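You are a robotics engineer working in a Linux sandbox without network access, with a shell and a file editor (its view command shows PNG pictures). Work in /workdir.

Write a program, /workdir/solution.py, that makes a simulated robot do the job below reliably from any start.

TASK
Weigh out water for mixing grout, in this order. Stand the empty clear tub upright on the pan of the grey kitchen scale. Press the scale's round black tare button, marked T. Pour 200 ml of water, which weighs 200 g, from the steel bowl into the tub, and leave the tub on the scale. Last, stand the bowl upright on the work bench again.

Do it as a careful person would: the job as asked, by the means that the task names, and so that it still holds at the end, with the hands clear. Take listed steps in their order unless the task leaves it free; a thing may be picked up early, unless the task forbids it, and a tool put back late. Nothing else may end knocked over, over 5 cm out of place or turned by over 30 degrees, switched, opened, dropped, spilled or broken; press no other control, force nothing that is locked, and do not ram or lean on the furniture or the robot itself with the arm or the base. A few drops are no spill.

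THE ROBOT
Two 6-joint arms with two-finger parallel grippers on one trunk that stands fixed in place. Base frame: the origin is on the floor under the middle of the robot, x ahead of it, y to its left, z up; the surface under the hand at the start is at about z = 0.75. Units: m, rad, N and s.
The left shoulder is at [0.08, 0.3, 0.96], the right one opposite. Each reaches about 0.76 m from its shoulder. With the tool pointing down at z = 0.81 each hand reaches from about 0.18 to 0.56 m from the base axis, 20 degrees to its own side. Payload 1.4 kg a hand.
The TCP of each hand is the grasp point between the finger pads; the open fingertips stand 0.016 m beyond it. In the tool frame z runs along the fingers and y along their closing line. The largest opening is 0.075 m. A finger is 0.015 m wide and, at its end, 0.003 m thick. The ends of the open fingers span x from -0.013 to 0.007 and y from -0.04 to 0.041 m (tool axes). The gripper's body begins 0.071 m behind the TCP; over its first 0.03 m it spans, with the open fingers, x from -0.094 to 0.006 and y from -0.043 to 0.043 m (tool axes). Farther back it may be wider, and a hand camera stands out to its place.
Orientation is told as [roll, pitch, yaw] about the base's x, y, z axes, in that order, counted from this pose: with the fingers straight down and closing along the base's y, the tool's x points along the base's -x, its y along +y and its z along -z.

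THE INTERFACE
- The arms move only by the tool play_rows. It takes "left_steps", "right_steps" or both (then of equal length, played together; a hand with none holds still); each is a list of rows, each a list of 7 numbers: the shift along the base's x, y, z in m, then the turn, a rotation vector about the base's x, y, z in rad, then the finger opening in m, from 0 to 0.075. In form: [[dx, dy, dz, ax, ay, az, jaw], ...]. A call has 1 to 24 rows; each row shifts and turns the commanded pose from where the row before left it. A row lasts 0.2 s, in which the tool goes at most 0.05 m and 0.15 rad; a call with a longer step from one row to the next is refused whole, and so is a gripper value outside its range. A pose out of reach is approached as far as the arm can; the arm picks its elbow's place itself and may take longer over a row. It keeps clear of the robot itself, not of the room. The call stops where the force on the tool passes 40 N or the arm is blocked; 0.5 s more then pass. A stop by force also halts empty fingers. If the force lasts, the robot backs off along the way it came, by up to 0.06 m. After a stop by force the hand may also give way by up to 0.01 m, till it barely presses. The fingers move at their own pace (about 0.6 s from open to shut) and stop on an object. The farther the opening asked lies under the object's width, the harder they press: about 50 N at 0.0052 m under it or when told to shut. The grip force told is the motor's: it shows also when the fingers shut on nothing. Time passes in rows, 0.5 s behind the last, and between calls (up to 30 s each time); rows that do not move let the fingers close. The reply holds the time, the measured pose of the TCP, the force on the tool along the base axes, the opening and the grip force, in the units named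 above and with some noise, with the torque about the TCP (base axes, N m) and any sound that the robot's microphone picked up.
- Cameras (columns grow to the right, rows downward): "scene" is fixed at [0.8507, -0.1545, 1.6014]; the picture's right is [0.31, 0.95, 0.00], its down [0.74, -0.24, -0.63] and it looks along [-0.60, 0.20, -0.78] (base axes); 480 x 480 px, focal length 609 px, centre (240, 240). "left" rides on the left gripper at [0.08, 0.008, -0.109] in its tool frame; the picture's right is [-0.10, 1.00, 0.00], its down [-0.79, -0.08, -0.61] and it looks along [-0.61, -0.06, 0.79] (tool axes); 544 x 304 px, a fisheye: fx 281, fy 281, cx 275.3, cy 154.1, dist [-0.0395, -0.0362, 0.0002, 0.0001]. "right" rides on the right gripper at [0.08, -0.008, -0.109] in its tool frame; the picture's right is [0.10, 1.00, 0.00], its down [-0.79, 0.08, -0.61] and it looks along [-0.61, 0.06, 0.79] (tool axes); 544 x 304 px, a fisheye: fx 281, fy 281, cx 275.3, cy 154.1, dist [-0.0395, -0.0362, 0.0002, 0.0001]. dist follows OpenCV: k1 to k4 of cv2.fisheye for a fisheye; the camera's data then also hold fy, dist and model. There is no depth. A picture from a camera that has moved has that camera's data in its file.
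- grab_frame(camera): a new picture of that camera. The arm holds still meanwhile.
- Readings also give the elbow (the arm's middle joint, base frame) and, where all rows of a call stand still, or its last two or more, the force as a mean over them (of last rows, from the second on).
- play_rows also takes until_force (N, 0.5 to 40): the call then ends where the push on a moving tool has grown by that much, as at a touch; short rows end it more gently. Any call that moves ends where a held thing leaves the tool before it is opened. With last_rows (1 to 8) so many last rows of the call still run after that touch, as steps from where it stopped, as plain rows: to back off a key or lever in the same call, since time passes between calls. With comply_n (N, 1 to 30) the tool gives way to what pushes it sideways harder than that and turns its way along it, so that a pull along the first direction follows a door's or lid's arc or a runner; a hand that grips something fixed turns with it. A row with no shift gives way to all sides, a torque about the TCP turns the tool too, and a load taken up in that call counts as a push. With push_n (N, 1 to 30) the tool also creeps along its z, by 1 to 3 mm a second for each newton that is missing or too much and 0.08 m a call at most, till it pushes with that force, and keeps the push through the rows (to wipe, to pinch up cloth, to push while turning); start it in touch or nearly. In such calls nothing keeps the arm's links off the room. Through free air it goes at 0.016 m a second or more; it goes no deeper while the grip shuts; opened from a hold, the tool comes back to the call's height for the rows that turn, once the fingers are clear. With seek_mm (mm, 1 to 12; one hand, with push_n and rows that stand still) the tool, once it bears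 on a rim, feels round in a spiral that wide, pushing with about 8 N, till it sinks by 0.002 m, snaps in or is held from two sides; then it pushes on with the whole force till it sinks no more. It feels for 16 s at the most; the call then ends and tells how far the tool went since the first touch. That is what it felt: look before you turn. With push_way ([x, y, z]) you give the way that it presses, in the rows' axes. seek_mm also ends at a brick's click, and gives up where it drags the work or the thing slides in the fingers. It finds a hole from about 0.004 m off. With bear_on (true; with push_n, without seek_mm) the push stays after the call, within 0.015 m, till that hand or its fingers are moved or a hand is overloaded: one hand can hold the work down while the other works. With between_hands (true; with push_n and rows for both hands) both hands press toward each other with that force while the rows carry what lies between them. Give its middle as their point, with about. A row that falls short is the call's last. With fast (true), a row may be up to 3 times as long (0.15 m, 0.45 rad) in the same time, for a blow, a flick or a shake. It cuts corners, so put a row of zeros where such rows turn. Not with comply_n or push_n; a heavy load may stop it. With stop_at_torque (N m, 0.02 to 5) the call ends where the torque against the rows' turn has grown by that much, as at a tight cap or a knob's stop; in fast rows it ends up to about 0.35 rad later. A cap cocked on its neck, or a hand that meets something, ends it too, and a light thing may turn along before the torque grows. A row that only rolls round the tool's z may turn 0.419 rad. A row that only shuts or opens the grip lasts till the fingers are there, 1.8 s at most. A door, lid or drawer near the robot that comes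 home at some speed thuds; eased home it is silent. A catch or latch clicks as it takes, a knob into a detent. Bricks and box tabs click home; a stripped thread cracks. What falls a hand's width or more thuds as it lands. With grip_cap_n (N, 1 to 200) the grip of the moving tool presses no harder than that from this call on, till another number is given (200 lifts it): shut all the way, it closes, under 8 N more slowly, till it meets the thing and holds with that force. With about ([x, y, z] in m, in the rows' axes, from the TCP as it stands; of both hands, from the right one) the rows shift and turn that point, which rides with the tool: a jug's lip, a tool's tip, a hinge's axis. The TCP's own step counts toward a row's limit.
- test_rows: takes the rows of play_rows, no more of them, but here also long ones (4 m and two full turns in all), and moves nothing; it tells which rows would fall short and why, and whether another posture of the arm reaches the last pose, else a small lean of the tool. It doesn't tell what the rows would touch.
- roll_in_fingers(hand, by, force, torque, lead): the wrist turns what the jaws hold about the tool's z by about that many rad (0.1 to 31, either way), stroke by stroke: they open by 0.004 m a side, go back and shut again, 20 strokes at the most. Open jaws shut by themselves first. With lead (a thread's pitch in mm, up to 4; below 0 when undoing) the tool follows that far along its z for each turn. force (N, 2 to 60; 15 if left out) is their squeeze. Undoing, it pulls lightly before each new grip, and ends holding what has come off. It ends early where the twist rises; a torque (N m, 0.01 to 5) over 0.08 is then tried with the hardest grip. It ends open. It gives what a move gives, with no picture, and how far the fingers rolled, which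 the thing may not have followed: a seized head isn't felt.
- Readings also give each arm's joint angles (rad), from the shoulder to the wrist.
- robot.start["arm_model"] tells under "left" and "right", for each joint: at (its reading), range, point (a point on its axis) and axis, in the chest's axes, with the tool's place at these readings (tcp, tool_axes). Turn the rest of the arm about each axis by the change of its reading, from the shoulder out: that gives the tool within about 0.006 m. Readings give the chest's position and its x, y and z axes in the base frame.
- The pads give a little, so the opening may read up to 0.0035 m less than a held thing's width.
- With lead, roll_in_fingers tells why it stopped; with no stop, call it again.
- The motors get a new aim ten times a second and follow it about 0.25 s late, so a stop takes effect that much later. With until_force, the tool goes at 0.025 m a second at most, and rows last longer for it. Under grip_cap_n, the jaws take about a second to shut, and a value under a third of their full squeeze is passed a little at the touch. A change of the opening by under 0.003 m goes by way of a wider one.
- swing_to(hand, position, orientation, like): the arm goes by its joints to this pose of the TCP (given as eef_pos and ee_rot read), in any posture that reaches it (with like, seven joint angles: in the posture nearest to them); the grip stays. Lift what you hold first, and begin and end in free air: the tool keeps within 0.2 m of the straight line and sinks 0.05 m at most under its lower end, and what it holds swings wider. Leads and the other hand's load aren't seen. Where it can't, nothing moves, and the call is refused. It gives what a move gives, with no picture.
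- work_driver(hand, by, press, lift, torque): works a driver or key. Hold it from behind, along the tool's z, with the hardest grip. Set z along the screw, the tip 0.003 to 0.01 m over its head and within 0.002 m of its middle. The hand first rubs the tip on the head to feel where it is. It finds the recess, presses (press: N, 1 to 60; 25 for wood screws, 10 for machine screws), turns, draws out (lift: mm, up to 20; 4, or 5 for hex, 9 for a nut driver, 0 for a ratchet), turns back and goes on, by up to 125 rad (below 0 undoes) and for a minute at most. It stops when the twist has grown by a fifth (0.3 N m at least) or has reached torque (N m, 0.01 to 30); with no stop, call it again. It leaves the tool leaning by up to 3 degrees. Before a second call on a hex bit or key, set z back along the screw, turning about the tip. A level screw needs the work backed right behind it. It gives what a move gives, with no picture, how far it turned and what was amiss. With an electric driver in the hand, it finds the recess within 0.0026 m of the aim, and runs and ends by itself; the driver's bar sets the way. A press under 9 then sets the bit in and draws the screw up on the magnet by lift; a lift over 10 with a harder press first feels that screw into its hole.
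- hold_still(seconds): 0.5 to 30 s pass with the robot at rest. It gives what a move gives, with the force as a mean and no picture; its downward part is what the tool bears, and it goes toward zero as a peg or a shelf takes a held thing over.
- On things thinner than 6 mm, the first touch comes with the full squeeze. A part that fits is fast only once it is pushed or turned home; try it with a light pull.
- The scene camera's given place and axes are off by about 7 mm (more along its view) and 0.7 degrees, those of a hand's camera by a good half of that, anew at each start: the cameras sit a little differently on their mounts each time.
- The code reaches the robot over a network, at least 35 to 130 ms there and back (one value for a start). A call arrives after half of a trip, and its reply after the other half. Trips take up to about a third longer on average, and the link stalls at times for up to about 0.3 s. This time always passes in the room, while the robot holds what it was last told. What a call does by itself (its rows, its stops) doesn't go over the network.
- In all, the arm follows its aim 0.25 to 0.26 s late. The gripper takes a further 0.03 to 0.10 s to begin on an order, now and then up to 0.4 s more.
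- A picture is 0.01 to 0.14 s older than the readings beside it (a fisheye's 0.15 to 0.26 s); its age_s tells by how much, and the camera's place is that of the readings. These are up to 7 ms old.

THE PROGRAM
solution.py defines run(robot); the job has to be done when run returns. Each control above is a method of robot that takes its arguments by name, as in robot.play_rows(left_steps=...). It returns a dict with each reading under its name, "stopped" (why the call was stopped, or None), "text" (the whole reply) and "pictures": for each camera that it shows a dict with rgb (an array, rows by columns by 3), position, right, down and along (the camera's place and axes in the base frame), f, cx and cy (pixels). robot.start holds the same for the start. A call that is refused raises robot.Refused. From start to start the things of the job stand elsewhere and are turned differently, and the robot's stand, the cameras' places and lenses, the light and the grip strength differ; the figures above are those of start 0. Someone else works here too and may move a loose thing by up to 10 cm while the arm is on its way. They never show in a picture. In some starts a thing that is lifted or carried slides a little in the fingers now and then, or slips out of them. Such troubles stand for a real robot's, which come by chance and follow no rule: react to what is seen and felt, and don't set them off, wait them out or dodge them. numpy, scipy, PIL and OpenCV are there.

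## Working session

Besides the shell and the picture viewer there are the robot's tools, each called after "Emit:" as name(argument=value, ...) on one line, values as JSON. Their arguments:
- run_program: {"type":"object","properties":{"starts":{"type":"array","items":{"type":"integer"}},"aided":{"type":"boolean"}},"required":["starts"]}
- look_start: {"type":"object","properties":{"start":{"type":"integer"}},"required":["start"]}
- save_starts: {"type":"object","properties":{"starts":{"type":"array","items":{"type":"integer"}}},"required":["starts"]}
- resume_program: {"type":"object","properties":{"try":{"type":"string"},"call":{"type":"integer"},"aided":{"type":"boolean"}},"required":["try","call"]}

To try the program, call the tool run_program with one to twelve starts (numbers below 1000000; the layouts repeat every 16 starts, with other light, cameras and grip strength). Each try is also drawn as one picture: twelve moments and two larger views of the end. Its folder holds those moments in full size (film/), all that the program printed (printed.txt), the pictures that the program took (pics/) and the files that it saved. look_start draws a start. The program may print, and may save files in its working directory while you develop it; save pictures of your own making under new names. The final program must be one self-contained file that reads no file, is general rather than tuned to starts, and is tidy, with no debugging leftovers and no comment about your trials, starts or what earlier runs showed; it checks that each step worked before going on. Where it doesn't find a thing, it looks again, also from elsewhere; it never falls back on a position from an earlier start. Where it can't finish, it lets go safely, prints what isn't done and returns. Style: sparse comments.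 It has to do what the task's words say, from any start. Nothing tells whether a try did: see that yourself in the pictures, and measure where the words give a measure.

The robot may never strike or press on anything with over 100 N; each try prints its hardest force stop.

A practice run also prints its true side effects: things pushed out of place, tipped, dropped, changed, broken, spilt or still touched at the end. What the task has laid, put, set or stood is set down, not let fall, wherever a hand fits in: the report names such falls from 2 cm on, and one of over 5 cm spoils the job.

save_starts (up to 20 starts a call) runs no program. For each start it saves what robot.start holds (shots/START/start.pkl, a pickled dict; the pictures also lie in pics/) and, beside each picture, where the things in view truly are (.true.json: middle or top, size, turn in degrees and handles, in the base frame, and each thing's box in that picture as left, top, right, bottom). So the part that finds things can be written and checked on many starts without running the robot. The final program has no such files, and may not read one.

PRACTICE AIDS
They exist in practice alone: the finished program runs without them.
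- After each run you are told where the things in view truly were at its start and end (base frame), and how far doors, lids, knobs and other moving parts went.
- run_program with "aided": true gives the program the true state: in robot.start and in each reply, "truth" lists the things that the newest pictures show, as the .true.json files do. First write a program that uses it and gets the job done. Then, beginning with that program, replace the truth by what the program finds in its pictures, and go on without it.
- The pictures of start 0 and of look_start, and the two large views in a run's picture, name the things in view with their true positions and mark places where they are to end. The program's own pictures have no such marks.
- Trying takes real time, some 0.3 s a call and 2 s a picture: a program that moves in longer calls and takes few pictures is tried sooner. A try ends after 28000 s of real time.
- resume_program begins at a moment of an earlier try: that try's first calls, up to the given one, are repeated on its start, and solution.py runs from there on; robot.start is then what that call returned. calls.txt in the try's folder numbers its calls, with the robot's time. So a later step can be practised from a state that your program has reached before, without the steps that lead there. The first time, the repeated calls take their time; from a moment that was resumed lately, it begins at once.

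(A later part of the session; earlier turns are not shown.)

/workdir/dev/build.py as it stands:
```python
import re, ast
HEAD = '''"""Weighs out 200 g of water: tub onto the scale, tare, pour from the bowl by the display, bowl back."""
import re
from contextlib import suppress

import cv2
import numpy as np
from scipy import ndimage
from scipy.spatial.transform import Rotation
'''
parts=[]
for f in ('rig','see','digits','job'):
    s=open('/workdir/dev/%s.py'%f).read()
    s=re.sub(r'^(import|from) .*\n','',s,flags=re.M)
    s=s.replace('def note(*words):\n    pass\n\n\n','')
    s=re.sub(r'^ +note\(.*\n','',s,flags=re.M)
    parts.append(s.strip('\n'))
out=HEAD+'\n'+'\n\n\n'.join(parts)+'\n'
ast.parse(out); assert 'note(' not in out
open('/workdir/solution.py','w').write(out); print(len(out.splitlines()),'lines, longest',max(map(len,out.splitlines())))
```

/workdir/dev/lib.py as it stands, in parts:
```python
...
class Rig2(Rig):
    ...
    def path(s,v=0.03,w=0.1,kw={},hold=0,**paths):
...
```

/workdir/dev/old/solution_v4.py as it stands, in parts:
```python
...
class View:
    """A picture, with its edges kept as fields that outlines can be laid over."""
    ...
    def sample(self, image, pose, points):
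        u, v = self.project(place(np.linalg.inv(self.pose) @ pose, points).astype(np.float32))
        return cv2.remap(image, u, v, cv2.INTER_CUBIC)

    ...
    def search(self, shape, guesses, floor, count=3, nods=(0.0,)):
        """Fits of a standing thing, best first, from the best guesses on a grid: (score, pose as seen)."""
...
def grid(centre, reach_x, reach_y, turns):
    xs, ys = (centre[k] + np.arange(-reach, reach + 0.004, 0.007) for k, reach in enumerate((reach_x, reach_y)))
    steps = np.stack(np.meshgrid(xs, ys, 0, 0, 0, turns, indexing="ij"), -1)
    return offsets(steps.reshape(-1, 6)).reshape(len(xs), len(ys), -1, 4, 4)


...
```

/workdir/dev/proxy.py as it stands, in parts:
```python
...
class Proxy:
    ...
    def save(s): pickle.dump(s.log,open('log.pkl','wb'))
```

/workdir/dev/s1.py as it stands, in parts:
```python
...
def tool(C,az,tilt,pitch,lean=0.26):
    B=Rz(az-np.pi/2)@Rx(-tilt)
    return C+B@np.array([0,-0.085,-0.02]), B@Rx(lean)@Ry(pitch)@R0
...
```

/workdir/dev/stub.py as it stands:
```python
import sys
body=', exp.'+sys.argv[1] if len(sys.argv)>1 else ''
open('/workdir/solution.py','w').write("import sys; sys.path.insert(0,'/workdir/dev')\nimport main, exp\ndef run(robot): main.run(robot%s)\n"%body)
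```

View /tmp/x060.png

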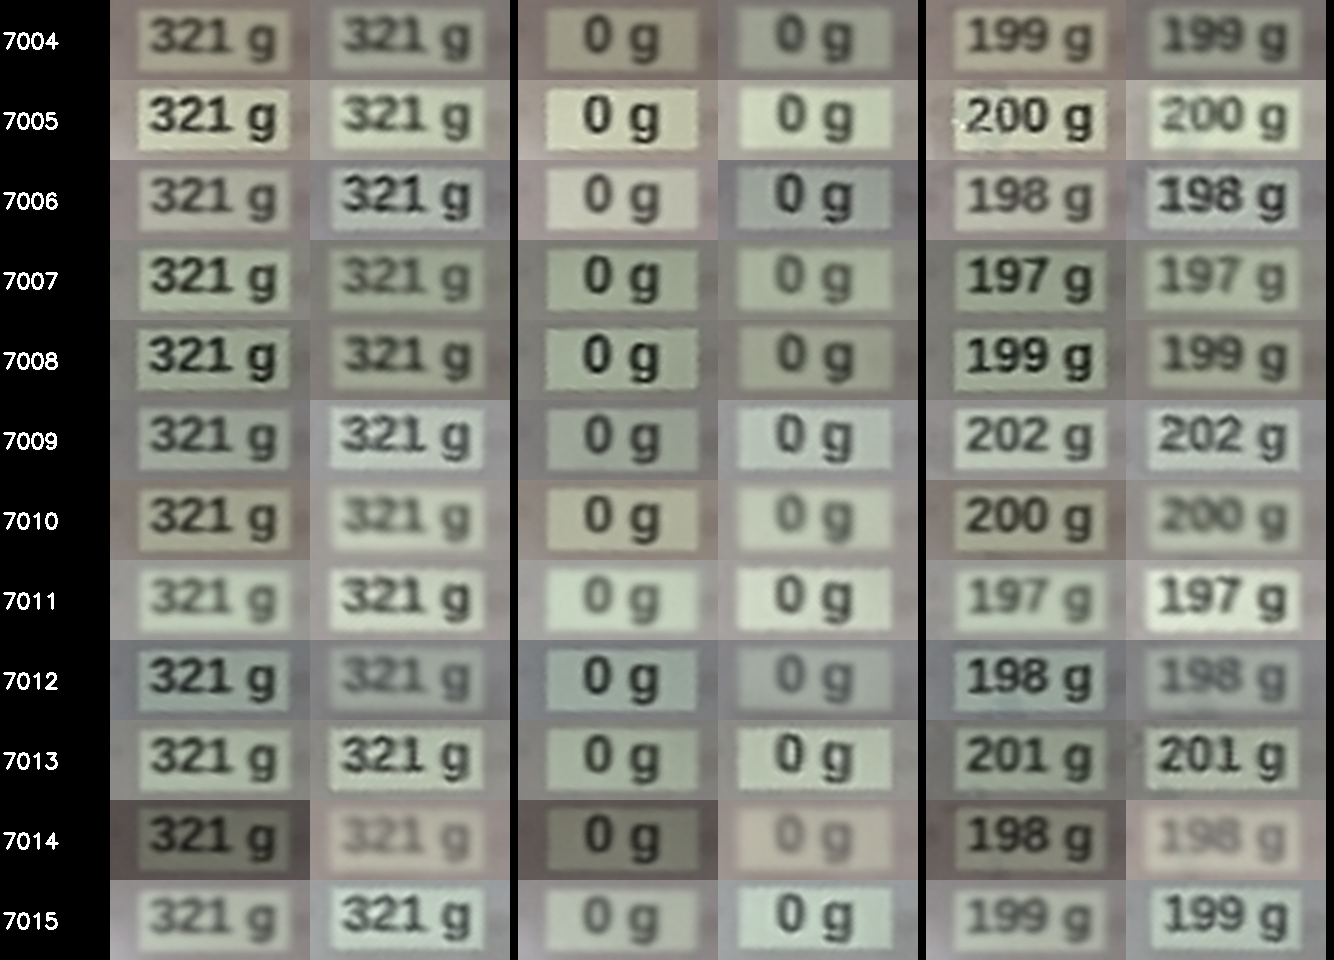

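View /tmp/ends.png

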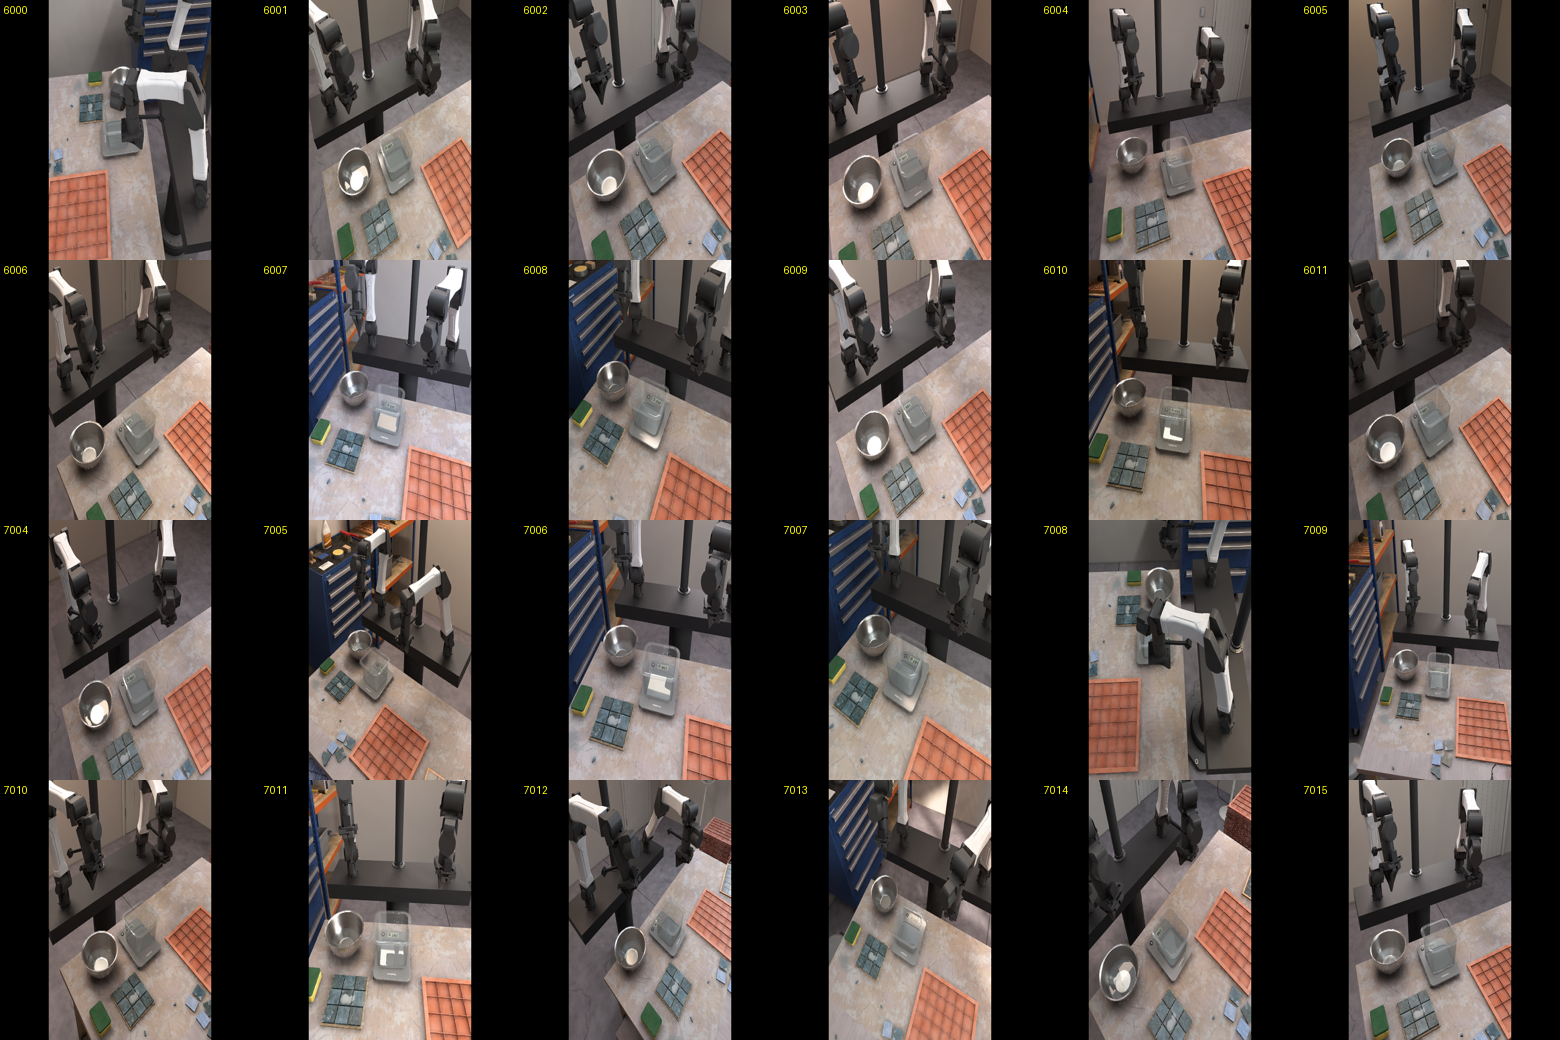

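```bash
cd /workdir; sed -n 60,150p runs/060_start7012/calls.txt | paste - - - ; echo; sed -n 1,80p runs/060_start7014/calls.txt | paste - - - -; echo; sed -n 1,80p runs/058_start6004/calls.txt | paste - - - -
```

```text
60 92.2 s play_rows	61 94.0 s play_rows	62 94.1 s grab_frame
63 94.2 s grab_frame	64 94.3 s grab_frame	65 95.6 s test_rows
66 100.0 s play_rows	67 101.3 s play_rows	68 101.4 s grab_frame
69 101.8 s grab_frame	70 104.2 s play_rows	71 106.6 s play_rows
72 108.3 s play_rows	73 109.3 s play_rows	74 111.5 s play_rows
75 112.9 s play_rows	76 116.3 s play_rows	77 117.1 s play_rows
78 117.2 s grab_frame	79 122.0 s play_rows	80 122.8 s play_rows
81 126.4 s play_rows	82 127.4 s play_rows	83 128.4 s play_rows
84 128.5 s grab_frame	85 128.7 s grab_frame	86 129.6 s play_rows
87 129.7 s grab_frame	88 130.5 s play_rows	89 130.7 s grab_frame
90 131.5 s play_rows	91 131.6 s grab_frame	92 132.5 s play_rows
93 132.6 s grab_frame	94 133.4 s play_rows	95 133.6 s grab_frame
96 134.7 s play_rows	97 134.8 s grab_frame	98 135.7 s play_rows
99 135.8 s grab_frame	100 136.7 s play_rows	101 136.8 s grab_frame
102 137.7 s play_rows	103 137.8 s grab_frame	104 138.7 s play_rows
105 138.8 s grab_frame	106 139.7 s play_rows	107 139.8 s grab_frame
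108 140.7 s play_rows	109 140.8 s grab_frame	110 141.7 s play_rows
111 141.8 s grab_frame	112 142.6 s play_rows	113 142.7 s grab_frame
114 143.8 s play_rows	115 146.4 s hold_still	116 146.5 s grab_frame
117 147.9 s play_rows	118 148.0 s grab_frame	119 148.9 s play_rows
120 149.1 s grab_frame	121 149.9 s play_rows	122 150.0 s grab_frame
123 150.9 s play_rows	124 151.0 s grab_frame	125 151.8 s play_rows
126 151.9 s grab_frame	127 152.8 s play_rows	128 152.9 s grab_frame
129 154.0 s play_rows	130 156.6 s hold_still	131 156.7 s grab_frame
132 157.9 s play_rows	133 160.1 s play_rows	134 161.2 s play_rows
135 162.2 s play_rows	136 167.0 s play_rows	137 168.0 s play_rows
138 171.6 s play_rows	139 172.6 s play_rows	140 175.2 s play_rows
141 176.2 s play_rows	142 178.5 s play_rows	143 179.3 s swing_to
144 180.1 s swing_to	145 182.9 s play_rows	146 185.8 s play_rows
147 185.9 s grab_frame	148 186.0 s grab_frame	149 186.1 s grab_frame

1 1.4 s play_rows	2 3.3 s play_rows	3 3.5 s grab_frame	4 3.6 s grab_frame
5 3.7 s grab_frame	6 10.6 s test_rows	7 13.6 s play_rows	8 13.6 s grab_frame
9 13.7 s grab_frame	10 16.3 s play_rows	11 16.3 s test_rows	12 16.4 s test_rows
13 16.4 s test_rows	14 20.8 s play_rows	15 20.8 s grab_frame	16 20.9 s grab_frame
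17 22.9 s test_rows	18 22.9 s test_rows	19 23.0 s test_rows	20 25.3 s play_rows
21 26.5 s play_rows	22 28.2 s play_rows	23 29.4 s play_rows	24 29.5 s grab_frame
25 29.5 s grab_frame	26 34.1 s play_rows	27 34.1 s grab_frame	28 34.2 s grab_frame
29 38.6 s play_rows	30 38.6 s grab_frame	31 38.7 s grab_frame	32 41.0 s play_rows
33 42.0 s play_rows	34 45.1 s play_rows	35 46.3 s play_rows	36 48.3 s play_rows
37 49.4 s play_rows	38 51.4 s play_rows	39 51.5 s grab_frame	40 51.5 s grab_frame
41 51.6 s grab_frame	42 59.9 s play_rows	43 59.9 s grab_frame	44 62.4 s play_rows
45 63.3 s play_rows	46 64.3 s play_rows	47 65.0 s play_rows	48 65.8 s play_rows
49 66.6 s play_rows	50 68.8 s play_rows	51 71.9 s play_rows	52 74.7 s play_rows
53 74.8 s grab_frame	54 74.8 s grab_frame	55 74.9 s grab_frame	56 76.2 s test_rows
57 80.6 s play_rows	58 81.7 s play_rows	59 81.8 s grab_frame	60 82.2 s grab_frame
61 84.2 s play_rows	62 86.6 s play_rows	63 87.8 s play_rows	64 88.7 s play_rows
65 90.9 s play_rows	66 92.1 s play_rows	67 95.4 s play_rows	68 96.2 s play_rows
69 96.2 s grab_frame	70 101.2 s play_rows	71 102.2 s play_rows	72 105.7 s play_rows
73 106.7 s play_rows	74 107.4 s play_rows	75 107.5 s grab_frame	76 107.6 s grab_frame
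77 108.5 s play_rows	78 108.5 s grab_frame	79 109.3 s play_rows	80 109.4 s grab_frame

1 1.4 s play_rows	2 3.6 s play_rows	3 3.7 s grab_frame	4 3.9 s grab_frame
5 4.0 s grab_frame	6 9.4 s test_rows	7 12.0 s play_rows	8 12.2 s grab_frame
9 12.3 s grab_frame	10 14.6 s play_rows	11 14.7 s test_rows	12 16.5 s play_rows
13 16.7 s grab_frame	14 16.8 s grab_frame	15 18.4 s test_rows	16 18.5 s test_rows
17 18.7 s test_rows	18 24.2 s play_rows	19 25.4 s play_rows	20 27.3 s play_rows
21 28.5 s play_rows	22 28.6 s grab_frame	23 28.8 s grab_frame	24 33.1 s play_rows
25 33.2 s grab_frame	26 33.4 s grab_frame	27 38.0 s play_rows	28 38.1 s grab_frame
29 38.2 s grab_frame	30 40.7 s play_rows	31 41.8 s play_rows	32 45.3 s play_rows
33 46.5 s play_rows	34 48.6 s play_rows	35 49.7 s play_rows	36 51.8 s play_rows
37 51.9 s grab_frame	38 52.0 s grab_frame	39 52.2 s grab_frame	40 59.8 s play_rows
41 59.9 s grab_frame	42 62.4 s play_rows	43 63.4 s play_rows	44 64.6 s play_rows
45 65.5 s play_rows	46 66.3 s play_rows	47 67.2 s play_rows	48 68.0 s play_rows
49 70.0 s play_rows	50 73.3 s play_rows	51 76.2 s play_rows	52 76.3 s grab_frame
53 76.5 s grab_frame	54 76.6 s grab_frame	55 77.9 s test_rows	56 80.2 s play_rows
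57 81.4 s play_rows	58 81.5 s grab_frame	59 83.2 s play_rows	60 85.7 s play_rows
61 86.9 s play_rows	62 87.9 s play_rows	63 89.6 s play_rows	64 90.8 s play_rows
65 93.1 s play_rows	66 94.6 s play_rows	67 97.8 s play_rows	68 99.7 s play_rows
69 102.0 s play_rows	70 103.8 s play_rows	71 104.0 s grab_frame	72 104.1 s grab_frame
73 104.2 s grab_frame	74 105.3 s test_rows	75 109.7 s play_rows	76 111.0 s play_rows
77 111.1 s grab_frame	78 111.6 s grab_frame	79 114.3 s play_rows	80 116.7 s play_rows
```

```bash
cd /workdir; python - <<'E'
import glob
from PIL import Image
p=sorted(glob.glob('/workdir/runs/060_start7005/pics/*.png'))[-3:]
print(p)
W=Image.new('RGB',(1088,1216))
W.paste(Image.open(p[1]).convert('RGB').resize((1088,608),Image.BICUBIC),(0,0))
W.paste(Image.open(p[2]).convert('RGB').resize((1088,608),Image.BICUBIC),(0,608))
W.save('/tmp/e7005.png')
E
python dev/stub.py show
```

```text
['/workdir/runs/060_start7005/pics/153_scene.png', '/workdir/runs/060_start7005/pics/154_left.png', '/workdir/runs/060_start7005/pics/155_right.png']
```

View /tmp/e7005.png

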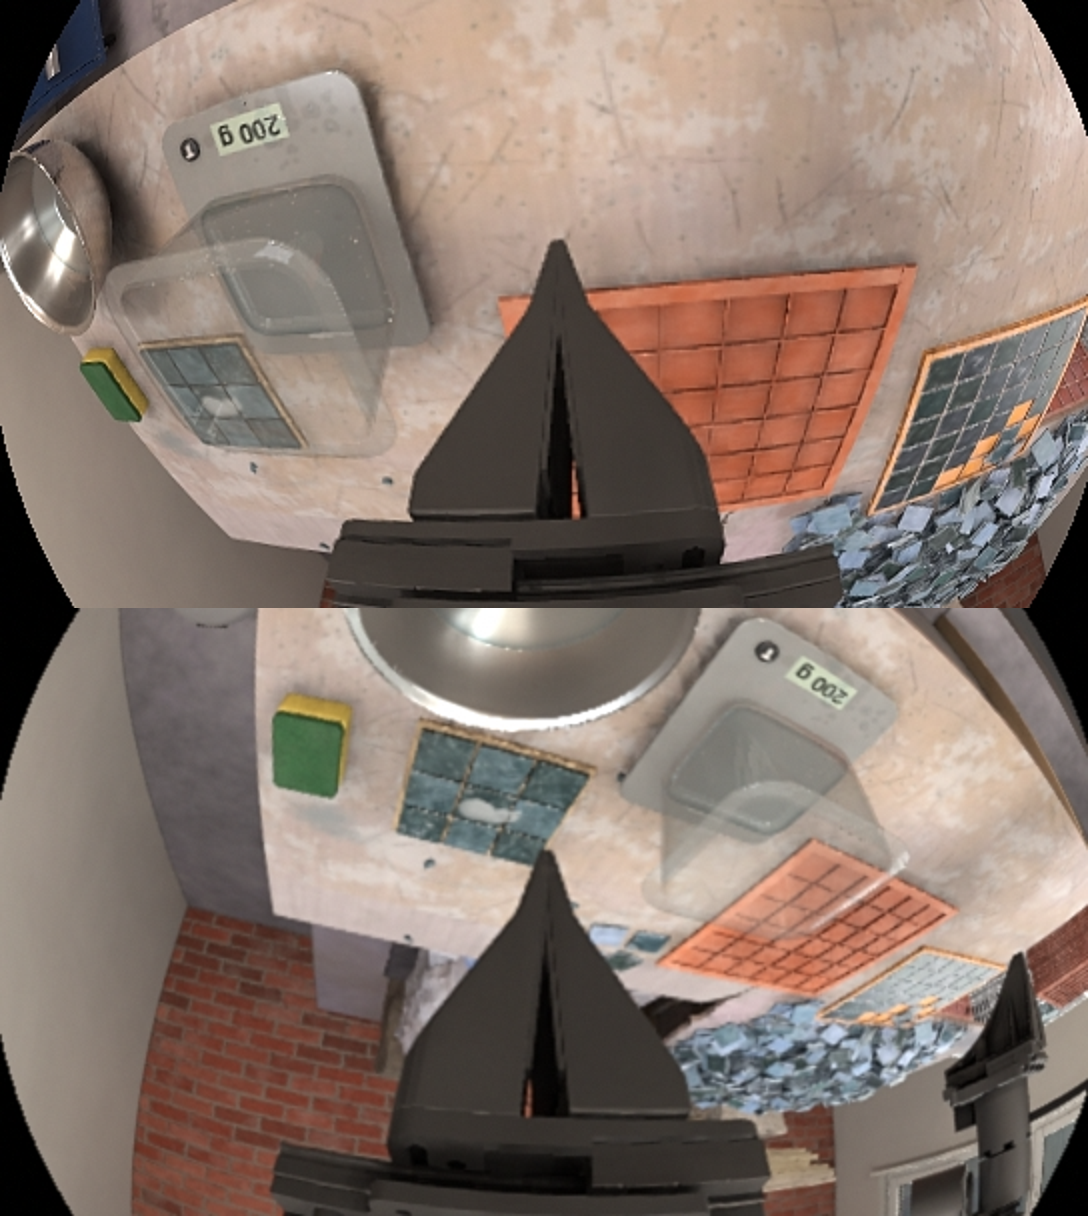

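Emit:
resume_program(try="060_start7012", call=142, aided=true)

```text
start 7012: the program ran to its end; ended at 179 s after 1 calls; force stops 0; side effects: none; picture: runs/061_start7012/film.png
truly, at the start (base frame, m): reject tub middle [0.455, 0.301, 0.808], turned 71.0 degrees; kitchen scale pan top [0.538, -0.02, 0.768], turned -90.0 degrees; kitchen scale tare button middle [0.434, -0.075, 0.769], slid to -0.0 (shut 0.0, open 0.002); water bowl middle [0.423, -0.332, 0.795], turned 175.0 degrees; work bench top [0.698, 0.187, 0.75], turned -90.0 degrees; sponge middle [0.665, -0.375, 0.766]; kitchen scale middle [0.52, -0.02, 0.759], turned -90.0 degrees; mosaic sample board middle [0.695, -0.205, 0.756], turned -90.0 degrees; red cover mould middle [0.768, 0.285, 0.754], turned -90.0 degrees; marble tile middle [0.737, 0.539, 0.756], turned 97.0 degrees
truly, at the end (base frame, m): reject tub middle [0.537, -0.021, 0.826], turned 89.0 degrees; kitchen scale pan top [0.538, -0.02, 0.768], turned -90.0 degrees; kitchen scale tare button middle [0.434, -0.075, 0.769], slid to -0.0 (shut 0.0, open 0.002); water bowl middle [0.416, -0.269, 0.795], turned 173.0 degrees; work bench top [0.698, 0.187, 0.75], turned -90.0 degrees; sponge middle [0.665, -0.375, 0.766]; kitchen scale middle [0.52, -0.02, 0.759], turned -90.0 degrees; mosaic sample board middle [0.695, -0.205, 0.756], turned -90.0 degrees
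truly, parts that move: kitchen scale tare button slides from 0 (shut) to 2 (open) mm: -0 at the start, -0 to 1.9 on the way, -0 at the end
t: 178.5
left_eef_pos: [0.3157, -0.2817, 0.9331]
left_ee_rot: [0.319, -0.948, -1.953]
left_contact_force: [-0.7, 1.4, -1.9]
left_moment: [-0.06, -0.01, 0.0]
left_finger_gap: 0.0501
left_gripper_force: 0.1
left_joint angles: [1.087, 0.848, 0.0, 1.08, 0.288, 1.176, -0.503]
left_elbow: [0.1603, 0.107, 1.1344]
right_eef_pos: [0.4072, -0.3365, 0.9441]
right_ee_rot: [0.239, -0.564, -0.162]
right_contact_force: [0.1, 0.1, -3.0]
right_moment: [-0.05, -0.02, 0.0]
right_finger_gap: 0.0504
right_gripper_force: 0.0
right_joint angles: [-0.227, -0.017, 0.0, 2.054, 0.555, 1.297, -0.058]
right_elbow: [0.0738, -0.3037, 1.2249]
left joints allow a turn about the tool's z of: [1.571, -2.618]
right joints allow a turn about the tool's z of: [2.094, -2.094]
chest position: [-0.0, 0.0002, 0.9599]
chest axes: [[1.0, 0.0, 0.0], [0.0, 1.0, 0.0], [0.0, 0.0, 1.0]]
{'name': 'water bowl', 'centre': [0.416, -0.269, 0.795], 'size': [0.19, 0.187, 0.09], 'yaw': 173.0, 'tilt': 0, 'foot_top_z': [0.75, 0.84]}
```

```bash
cd /workdir; python dev/build.py; cmp solution.py runs/060_start7004/solution.py && echo same
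```

```text
1030 lines, longest 120
same
```

```bash
cd /workdir; cat > /tmp/drops.py <<'E'
import sys, glob, json
import numpy as np, cv2
from PIL import Image
sys.path.insert(0,'/workdir/dev/old')
import solution_v4 as S
def load(p):
    d=json.load(open(p[:-4]+'.json')); d={k:(np.array(v) if isinstance(v,list) else v) for k,v in d.items()}
    d['rgb']=np.array(Image.open(p).convert('RGB')); return d
cells=[]
for d in sorted(glob.glob('/workdir/runs/058*'))+sorted(glob.glob('/workdir/runs/060*')):
    pic=load(sorted(glob.glob(d+'/pics/*left.png'))[-1]); tool=np.eye(4); tool[:3,3]=pic['position']
    v=S.View(pic,tool)
    sc,pose=v.search(S.SCALE,S.grid((0.45,-0.045),0.09,0.09,np.arange(-0.3,0.31,0.1)),S.on_bench)[0]
    a,b=np.meshgrid(np.arange(-180,180)*0.0008,np.arange(-70,110)*0.0008)
    im=np.ascontiguousarray(np.clip(v.sample(v.rgb,pose@S.DISPLAY,np.dstack([-b,-a,0*b])),0,255).astype(np.uint8))
    cv2.putText(im,d[-4:],(2,20),0,0.6,(255,255,0),2); cells.append(im)
Image.fromarray(np.vstack([np.hstack(cells[i:i+4]) for i in range(0,24,4)])).save('/tmp/drops.png')
E
python /tmp/drops.py; python dev/stub.py show
```

```text
(no output)
```

View /tmp/drops.png

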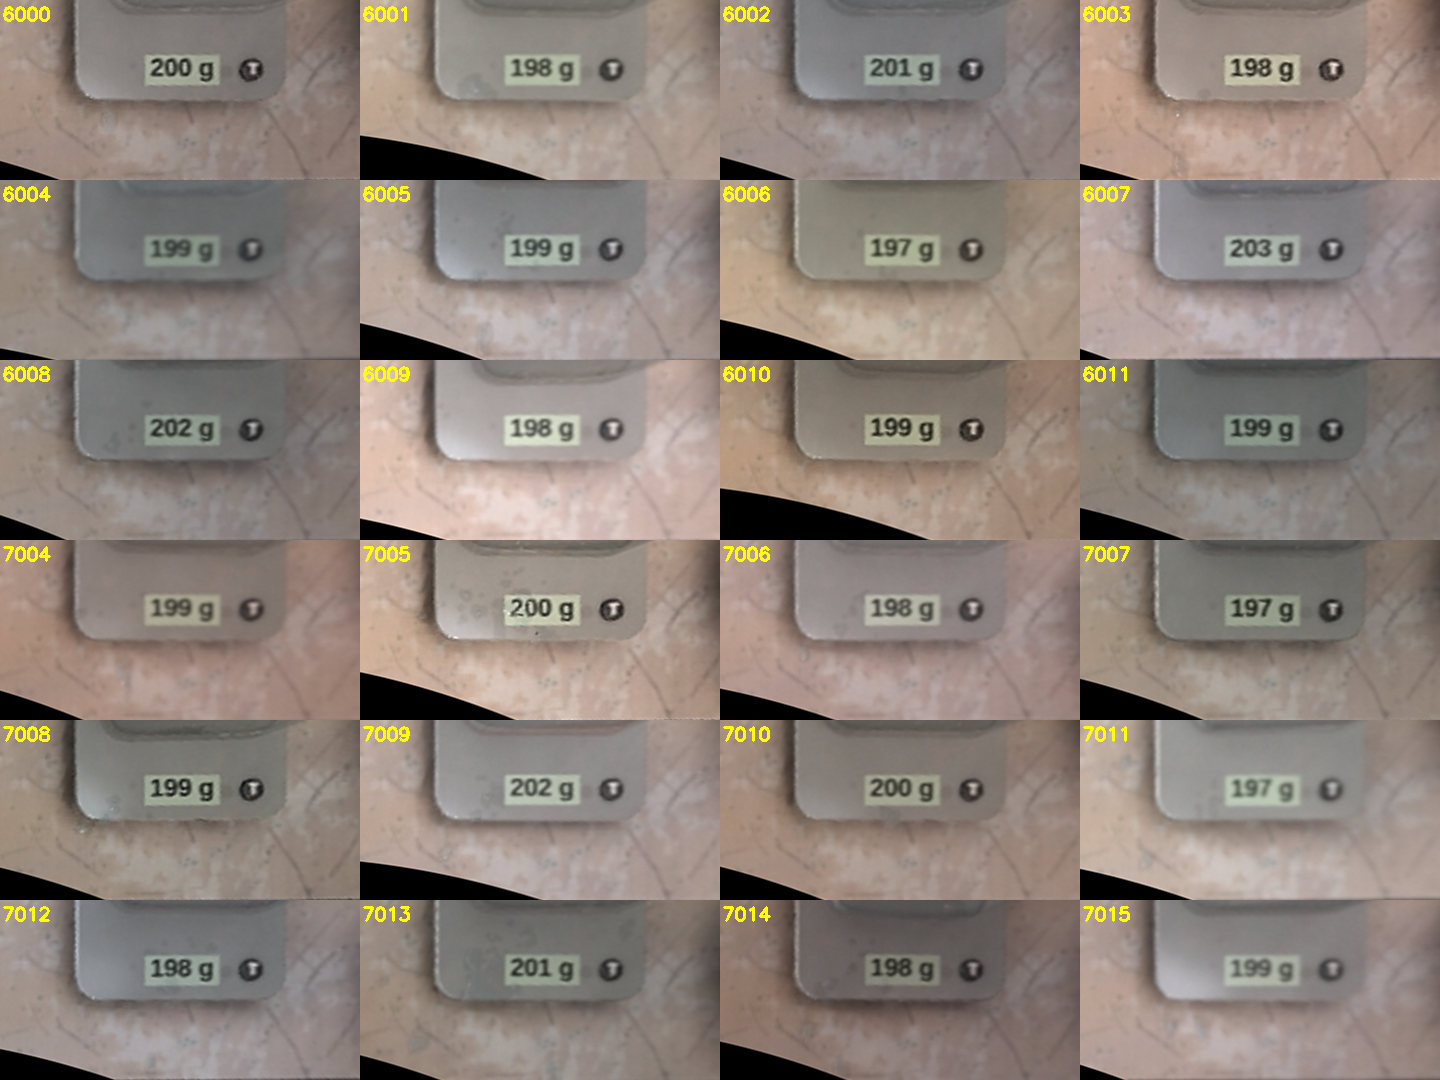

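Emit:
resume_program(try="060_start7012", call=72, aided=true)

```text
start 7012: the program ran to its end; ended at 108 s after 1 calls; force stops 0; side effects: water bowl is still touched; picture: runs/062_start7012/film.png
truly, at the start (base frame, m): reject tub middle [0.455, 0.301, 0.808], turned 71.0 degrees; kitchen scale pan top [0.538, -0.02, 0.768], turned -90.0 degrees; kitchen scale tare button middle [0.434, -0.075, 0.769], slid to -0.0 (shut 0.0, open 0.002); water bowl middle [0.423, -0.332, 0.795], turned 175.0 degrees; work bench top [0.698, 0.187, 0.75], turned -90.0 degrees; sponge middle [0.665, -0.375, 0.766]; kitchen scale middle [0.52, -0.02, 0.759], turned -90.0 degrees; mosaic sample board middle [0.695, -0.205, 0.756], turned -90.0 degrees; red cover mould middle [0.768, 0.285, 0.754], turned -90.0 degrees; marble tile middle [0.737, 0.539, 0.756], turned 97.0 degrees
truly, at the end (base frame, m): reject tub middle [0.537, -0.021, 0.826], turned 89.0 degrees; kitchen scale pan top [0.538, -0.02, 0.768], turned -90.0 degrees; kitchen scale tare button middle [0.434, -0.075, 0.769], slid to -0.0 (shut 0.0, open 0.002); water bowl middle [0.414, -0.257, 0.795], turned 179.0 degrees; work bench top [0.698, 0.187, 0.75], turned -90.0 degrees; sponge middle [0.665, -0.375, 0.766]; kitchen scale middle [0.52, -0.02, 0.759], turned -90.0 degrees; mosaic sample board middle [0.695, -0.205, 0.756], turned -90.0 degrees; marble chip middle [0.825, -0.235, 0.752], turned -20.0 degrees
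truly, parts that move: kitchen scale tare button slides from 0 (shut) to 2 (open) mm: -0 at the start, -0 to 1.9 on the way, -0 at the end
t: 108.3
left_eef_pos: [0.3178, -0.286, 0.8307]
left_ee_rot: [0.379, -0.97, -2.011]
left_contact_force: [0.5, -0.9, 0.9]
left_mean force: [-1.56, 2.13, 2.32]
left_moment: [0.02, -0.01, 0.04]
left_finger_gap: 0.0237
left_gripper_force: 0.1
left_joint angles: [1.086, 0.983, 0.0, 1.279, -0.086, 1.171, -0.511]
left_elbow: [0.174, 0.089, 1.1047]
right_eef_pos: [0.4091, -0.336, 0.8029]
right_ee_rot: [0.245, -0.576, -0.159]
right_contact_force: [-0.3, 1.1, 0.6]
right_mean force: [-0.34, -0.2, 1.59]
right_moment: [-0.01, 0.01, 0.02]
right_finger_gap: 0.0239
right_gripper_force: 0.0
right_joint angles: [-0.227, 0.281, 0.0, 2.375, -0.077, 1.29, -0.059]
right_elbow: [0.1542, -0.3193, 1.2139]
left joints allow a turn about the tool's z of: [1.571, -2.618]
right joints allow a turn about the tool's z of: [2.094, -1.047]
chest position: [-0.0, 0.0002, 0.9599]
chest axes: [[1.0, 0.0, 0.0], [0.0, 1.0, 0
{'name': 'water bowl', 'centre': [0.414, -0.257, 0.795], 'size': [0.19, 0.187, 0.09], 'yaw': 179.0, 'tilt': 0, 'foot_top_z': [0.75, 0.84]}
```

```bash
cd /workdir; python dev/build.py; cmp solution.py runs/060_start7004/solution.py && echo same
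```

```text
1030 lines, longest 120
same
```

```bash
cd /workdir; cmp solution.py runs/060_start7004/solution.py && echo same
cat > solution.py <<'E'
def run(robot):
    print(repr(robot.start["stopped"]))
    print(robot.start["text"][800:])
E
```

```text
same
```

Emit:
resume_program(try="060_start7012", call=72, aided=true)

```text
start 7012: the program ran to its end; ended at 108 s after 0 calls; force stops 0; side effects: water bowl is still touched; picture: runs/063_start7012/film.png
truly, at the start (base frame, m): reject tub middle [0.455, 0.301, 0.808], turned 71.0 degrees; kitchen scale pan top [0.538, -0.02, 0.768], turned -90.0 degrees; kitchen scale tare button middle [0.434, -0.075, 0.769], slid to -0.0 (shut 0.0, open 0.002); water bowl middle [0.423, -0.332, 0.795], turned 175.0 degrees; work bench top [0.698, 0.187, 0.75], turned -90.0 degrees; sponge middle [0.665, -0.375, 0.766]; kitchen scale middle [0.52, -0.02, 0.759], turned -90.0 degrees; mosaic sample board middle [0.695, -0.205, 0.756], turned -90.0 degrees; red cover mould middle [0.768, 0.285, 0.754], turned -90.0 degrees; marble tile middle [0.737, 0.539, 0.756], turned 97.0 degrees
truly, at the end (base frame, m): reject tub middle [0.537, -0.021, 0.826], turned 89.0 degrees; kitchen scale pan top [0.538, -0.02, 0.768], turned -90.0 degrees; kitchen scale tare button middle [0.434, -0.075, 0.769], slid to -0.0 (shut 0.0, open 0.002); water bowl middle [0.414, -0.257, 0.795], turned 179.0 degrees; work bench top [0.698, 0.187, 0.75], turned -90.0 degrees; sponge middle [0.665, -0.375, 0.766]; kitchen scale middle [0.52, -0.02, 0.759], turned -90.0 degrees; mosaic sample board middle [0.695, -0.205, 0.756], turned -90.0 degrees; marble chip middle [0.825, -0.235, 0.752], turned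 -20.0 degrees
truly, parts that move: kitchen scale tare button slides from 0 (shut) to 2 (open) mm: -0 at the start, -0 to -0 on the way, -0 at the end
'stopped in row 1 (left hand): the held thing left the tool; the commanded pose is now the measured one'
f: [2.094, -1.047]
chest position: [-0.0, 0.0002, 0.9599]
chest axes: [[1.0, 0.0, 0.0], [0.0, 1.0, 0.0], [0.0, 0.0, 1.0]]
stopped in row 1 (left hand): the held thing left the tool; the commanded pose is now the measured one
```

```bash
cd /workdir; cp dev/old/solution_v4.py solution.py; cmp solution.py runs/060_start7004/solution.py && echo same
```

```text
same
```

```bash
cd /workdir; cmp solution.py runs/058_start6000/solution.py && cmp solution.py runs/060_start7015/solution.py && echo identical; grep -nE "^(import|from) |open\(|truth|print\(|sleep" solution.py; python -c "import solution; print(solution.run)"
```

```text
identical
2:import re
3:from contextlib import suppress
5:import cv2
6:import numpy as np
7:from scipy import ndimage
8:from scipy.spatial.transform import Rotation
1010:        print("The scale shows %d g." % self.water)
1026:        print("Not done: %s (%s)." % (undone or "the last check", trouble))
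<function run at 0x7f0fb29f18a0>
```

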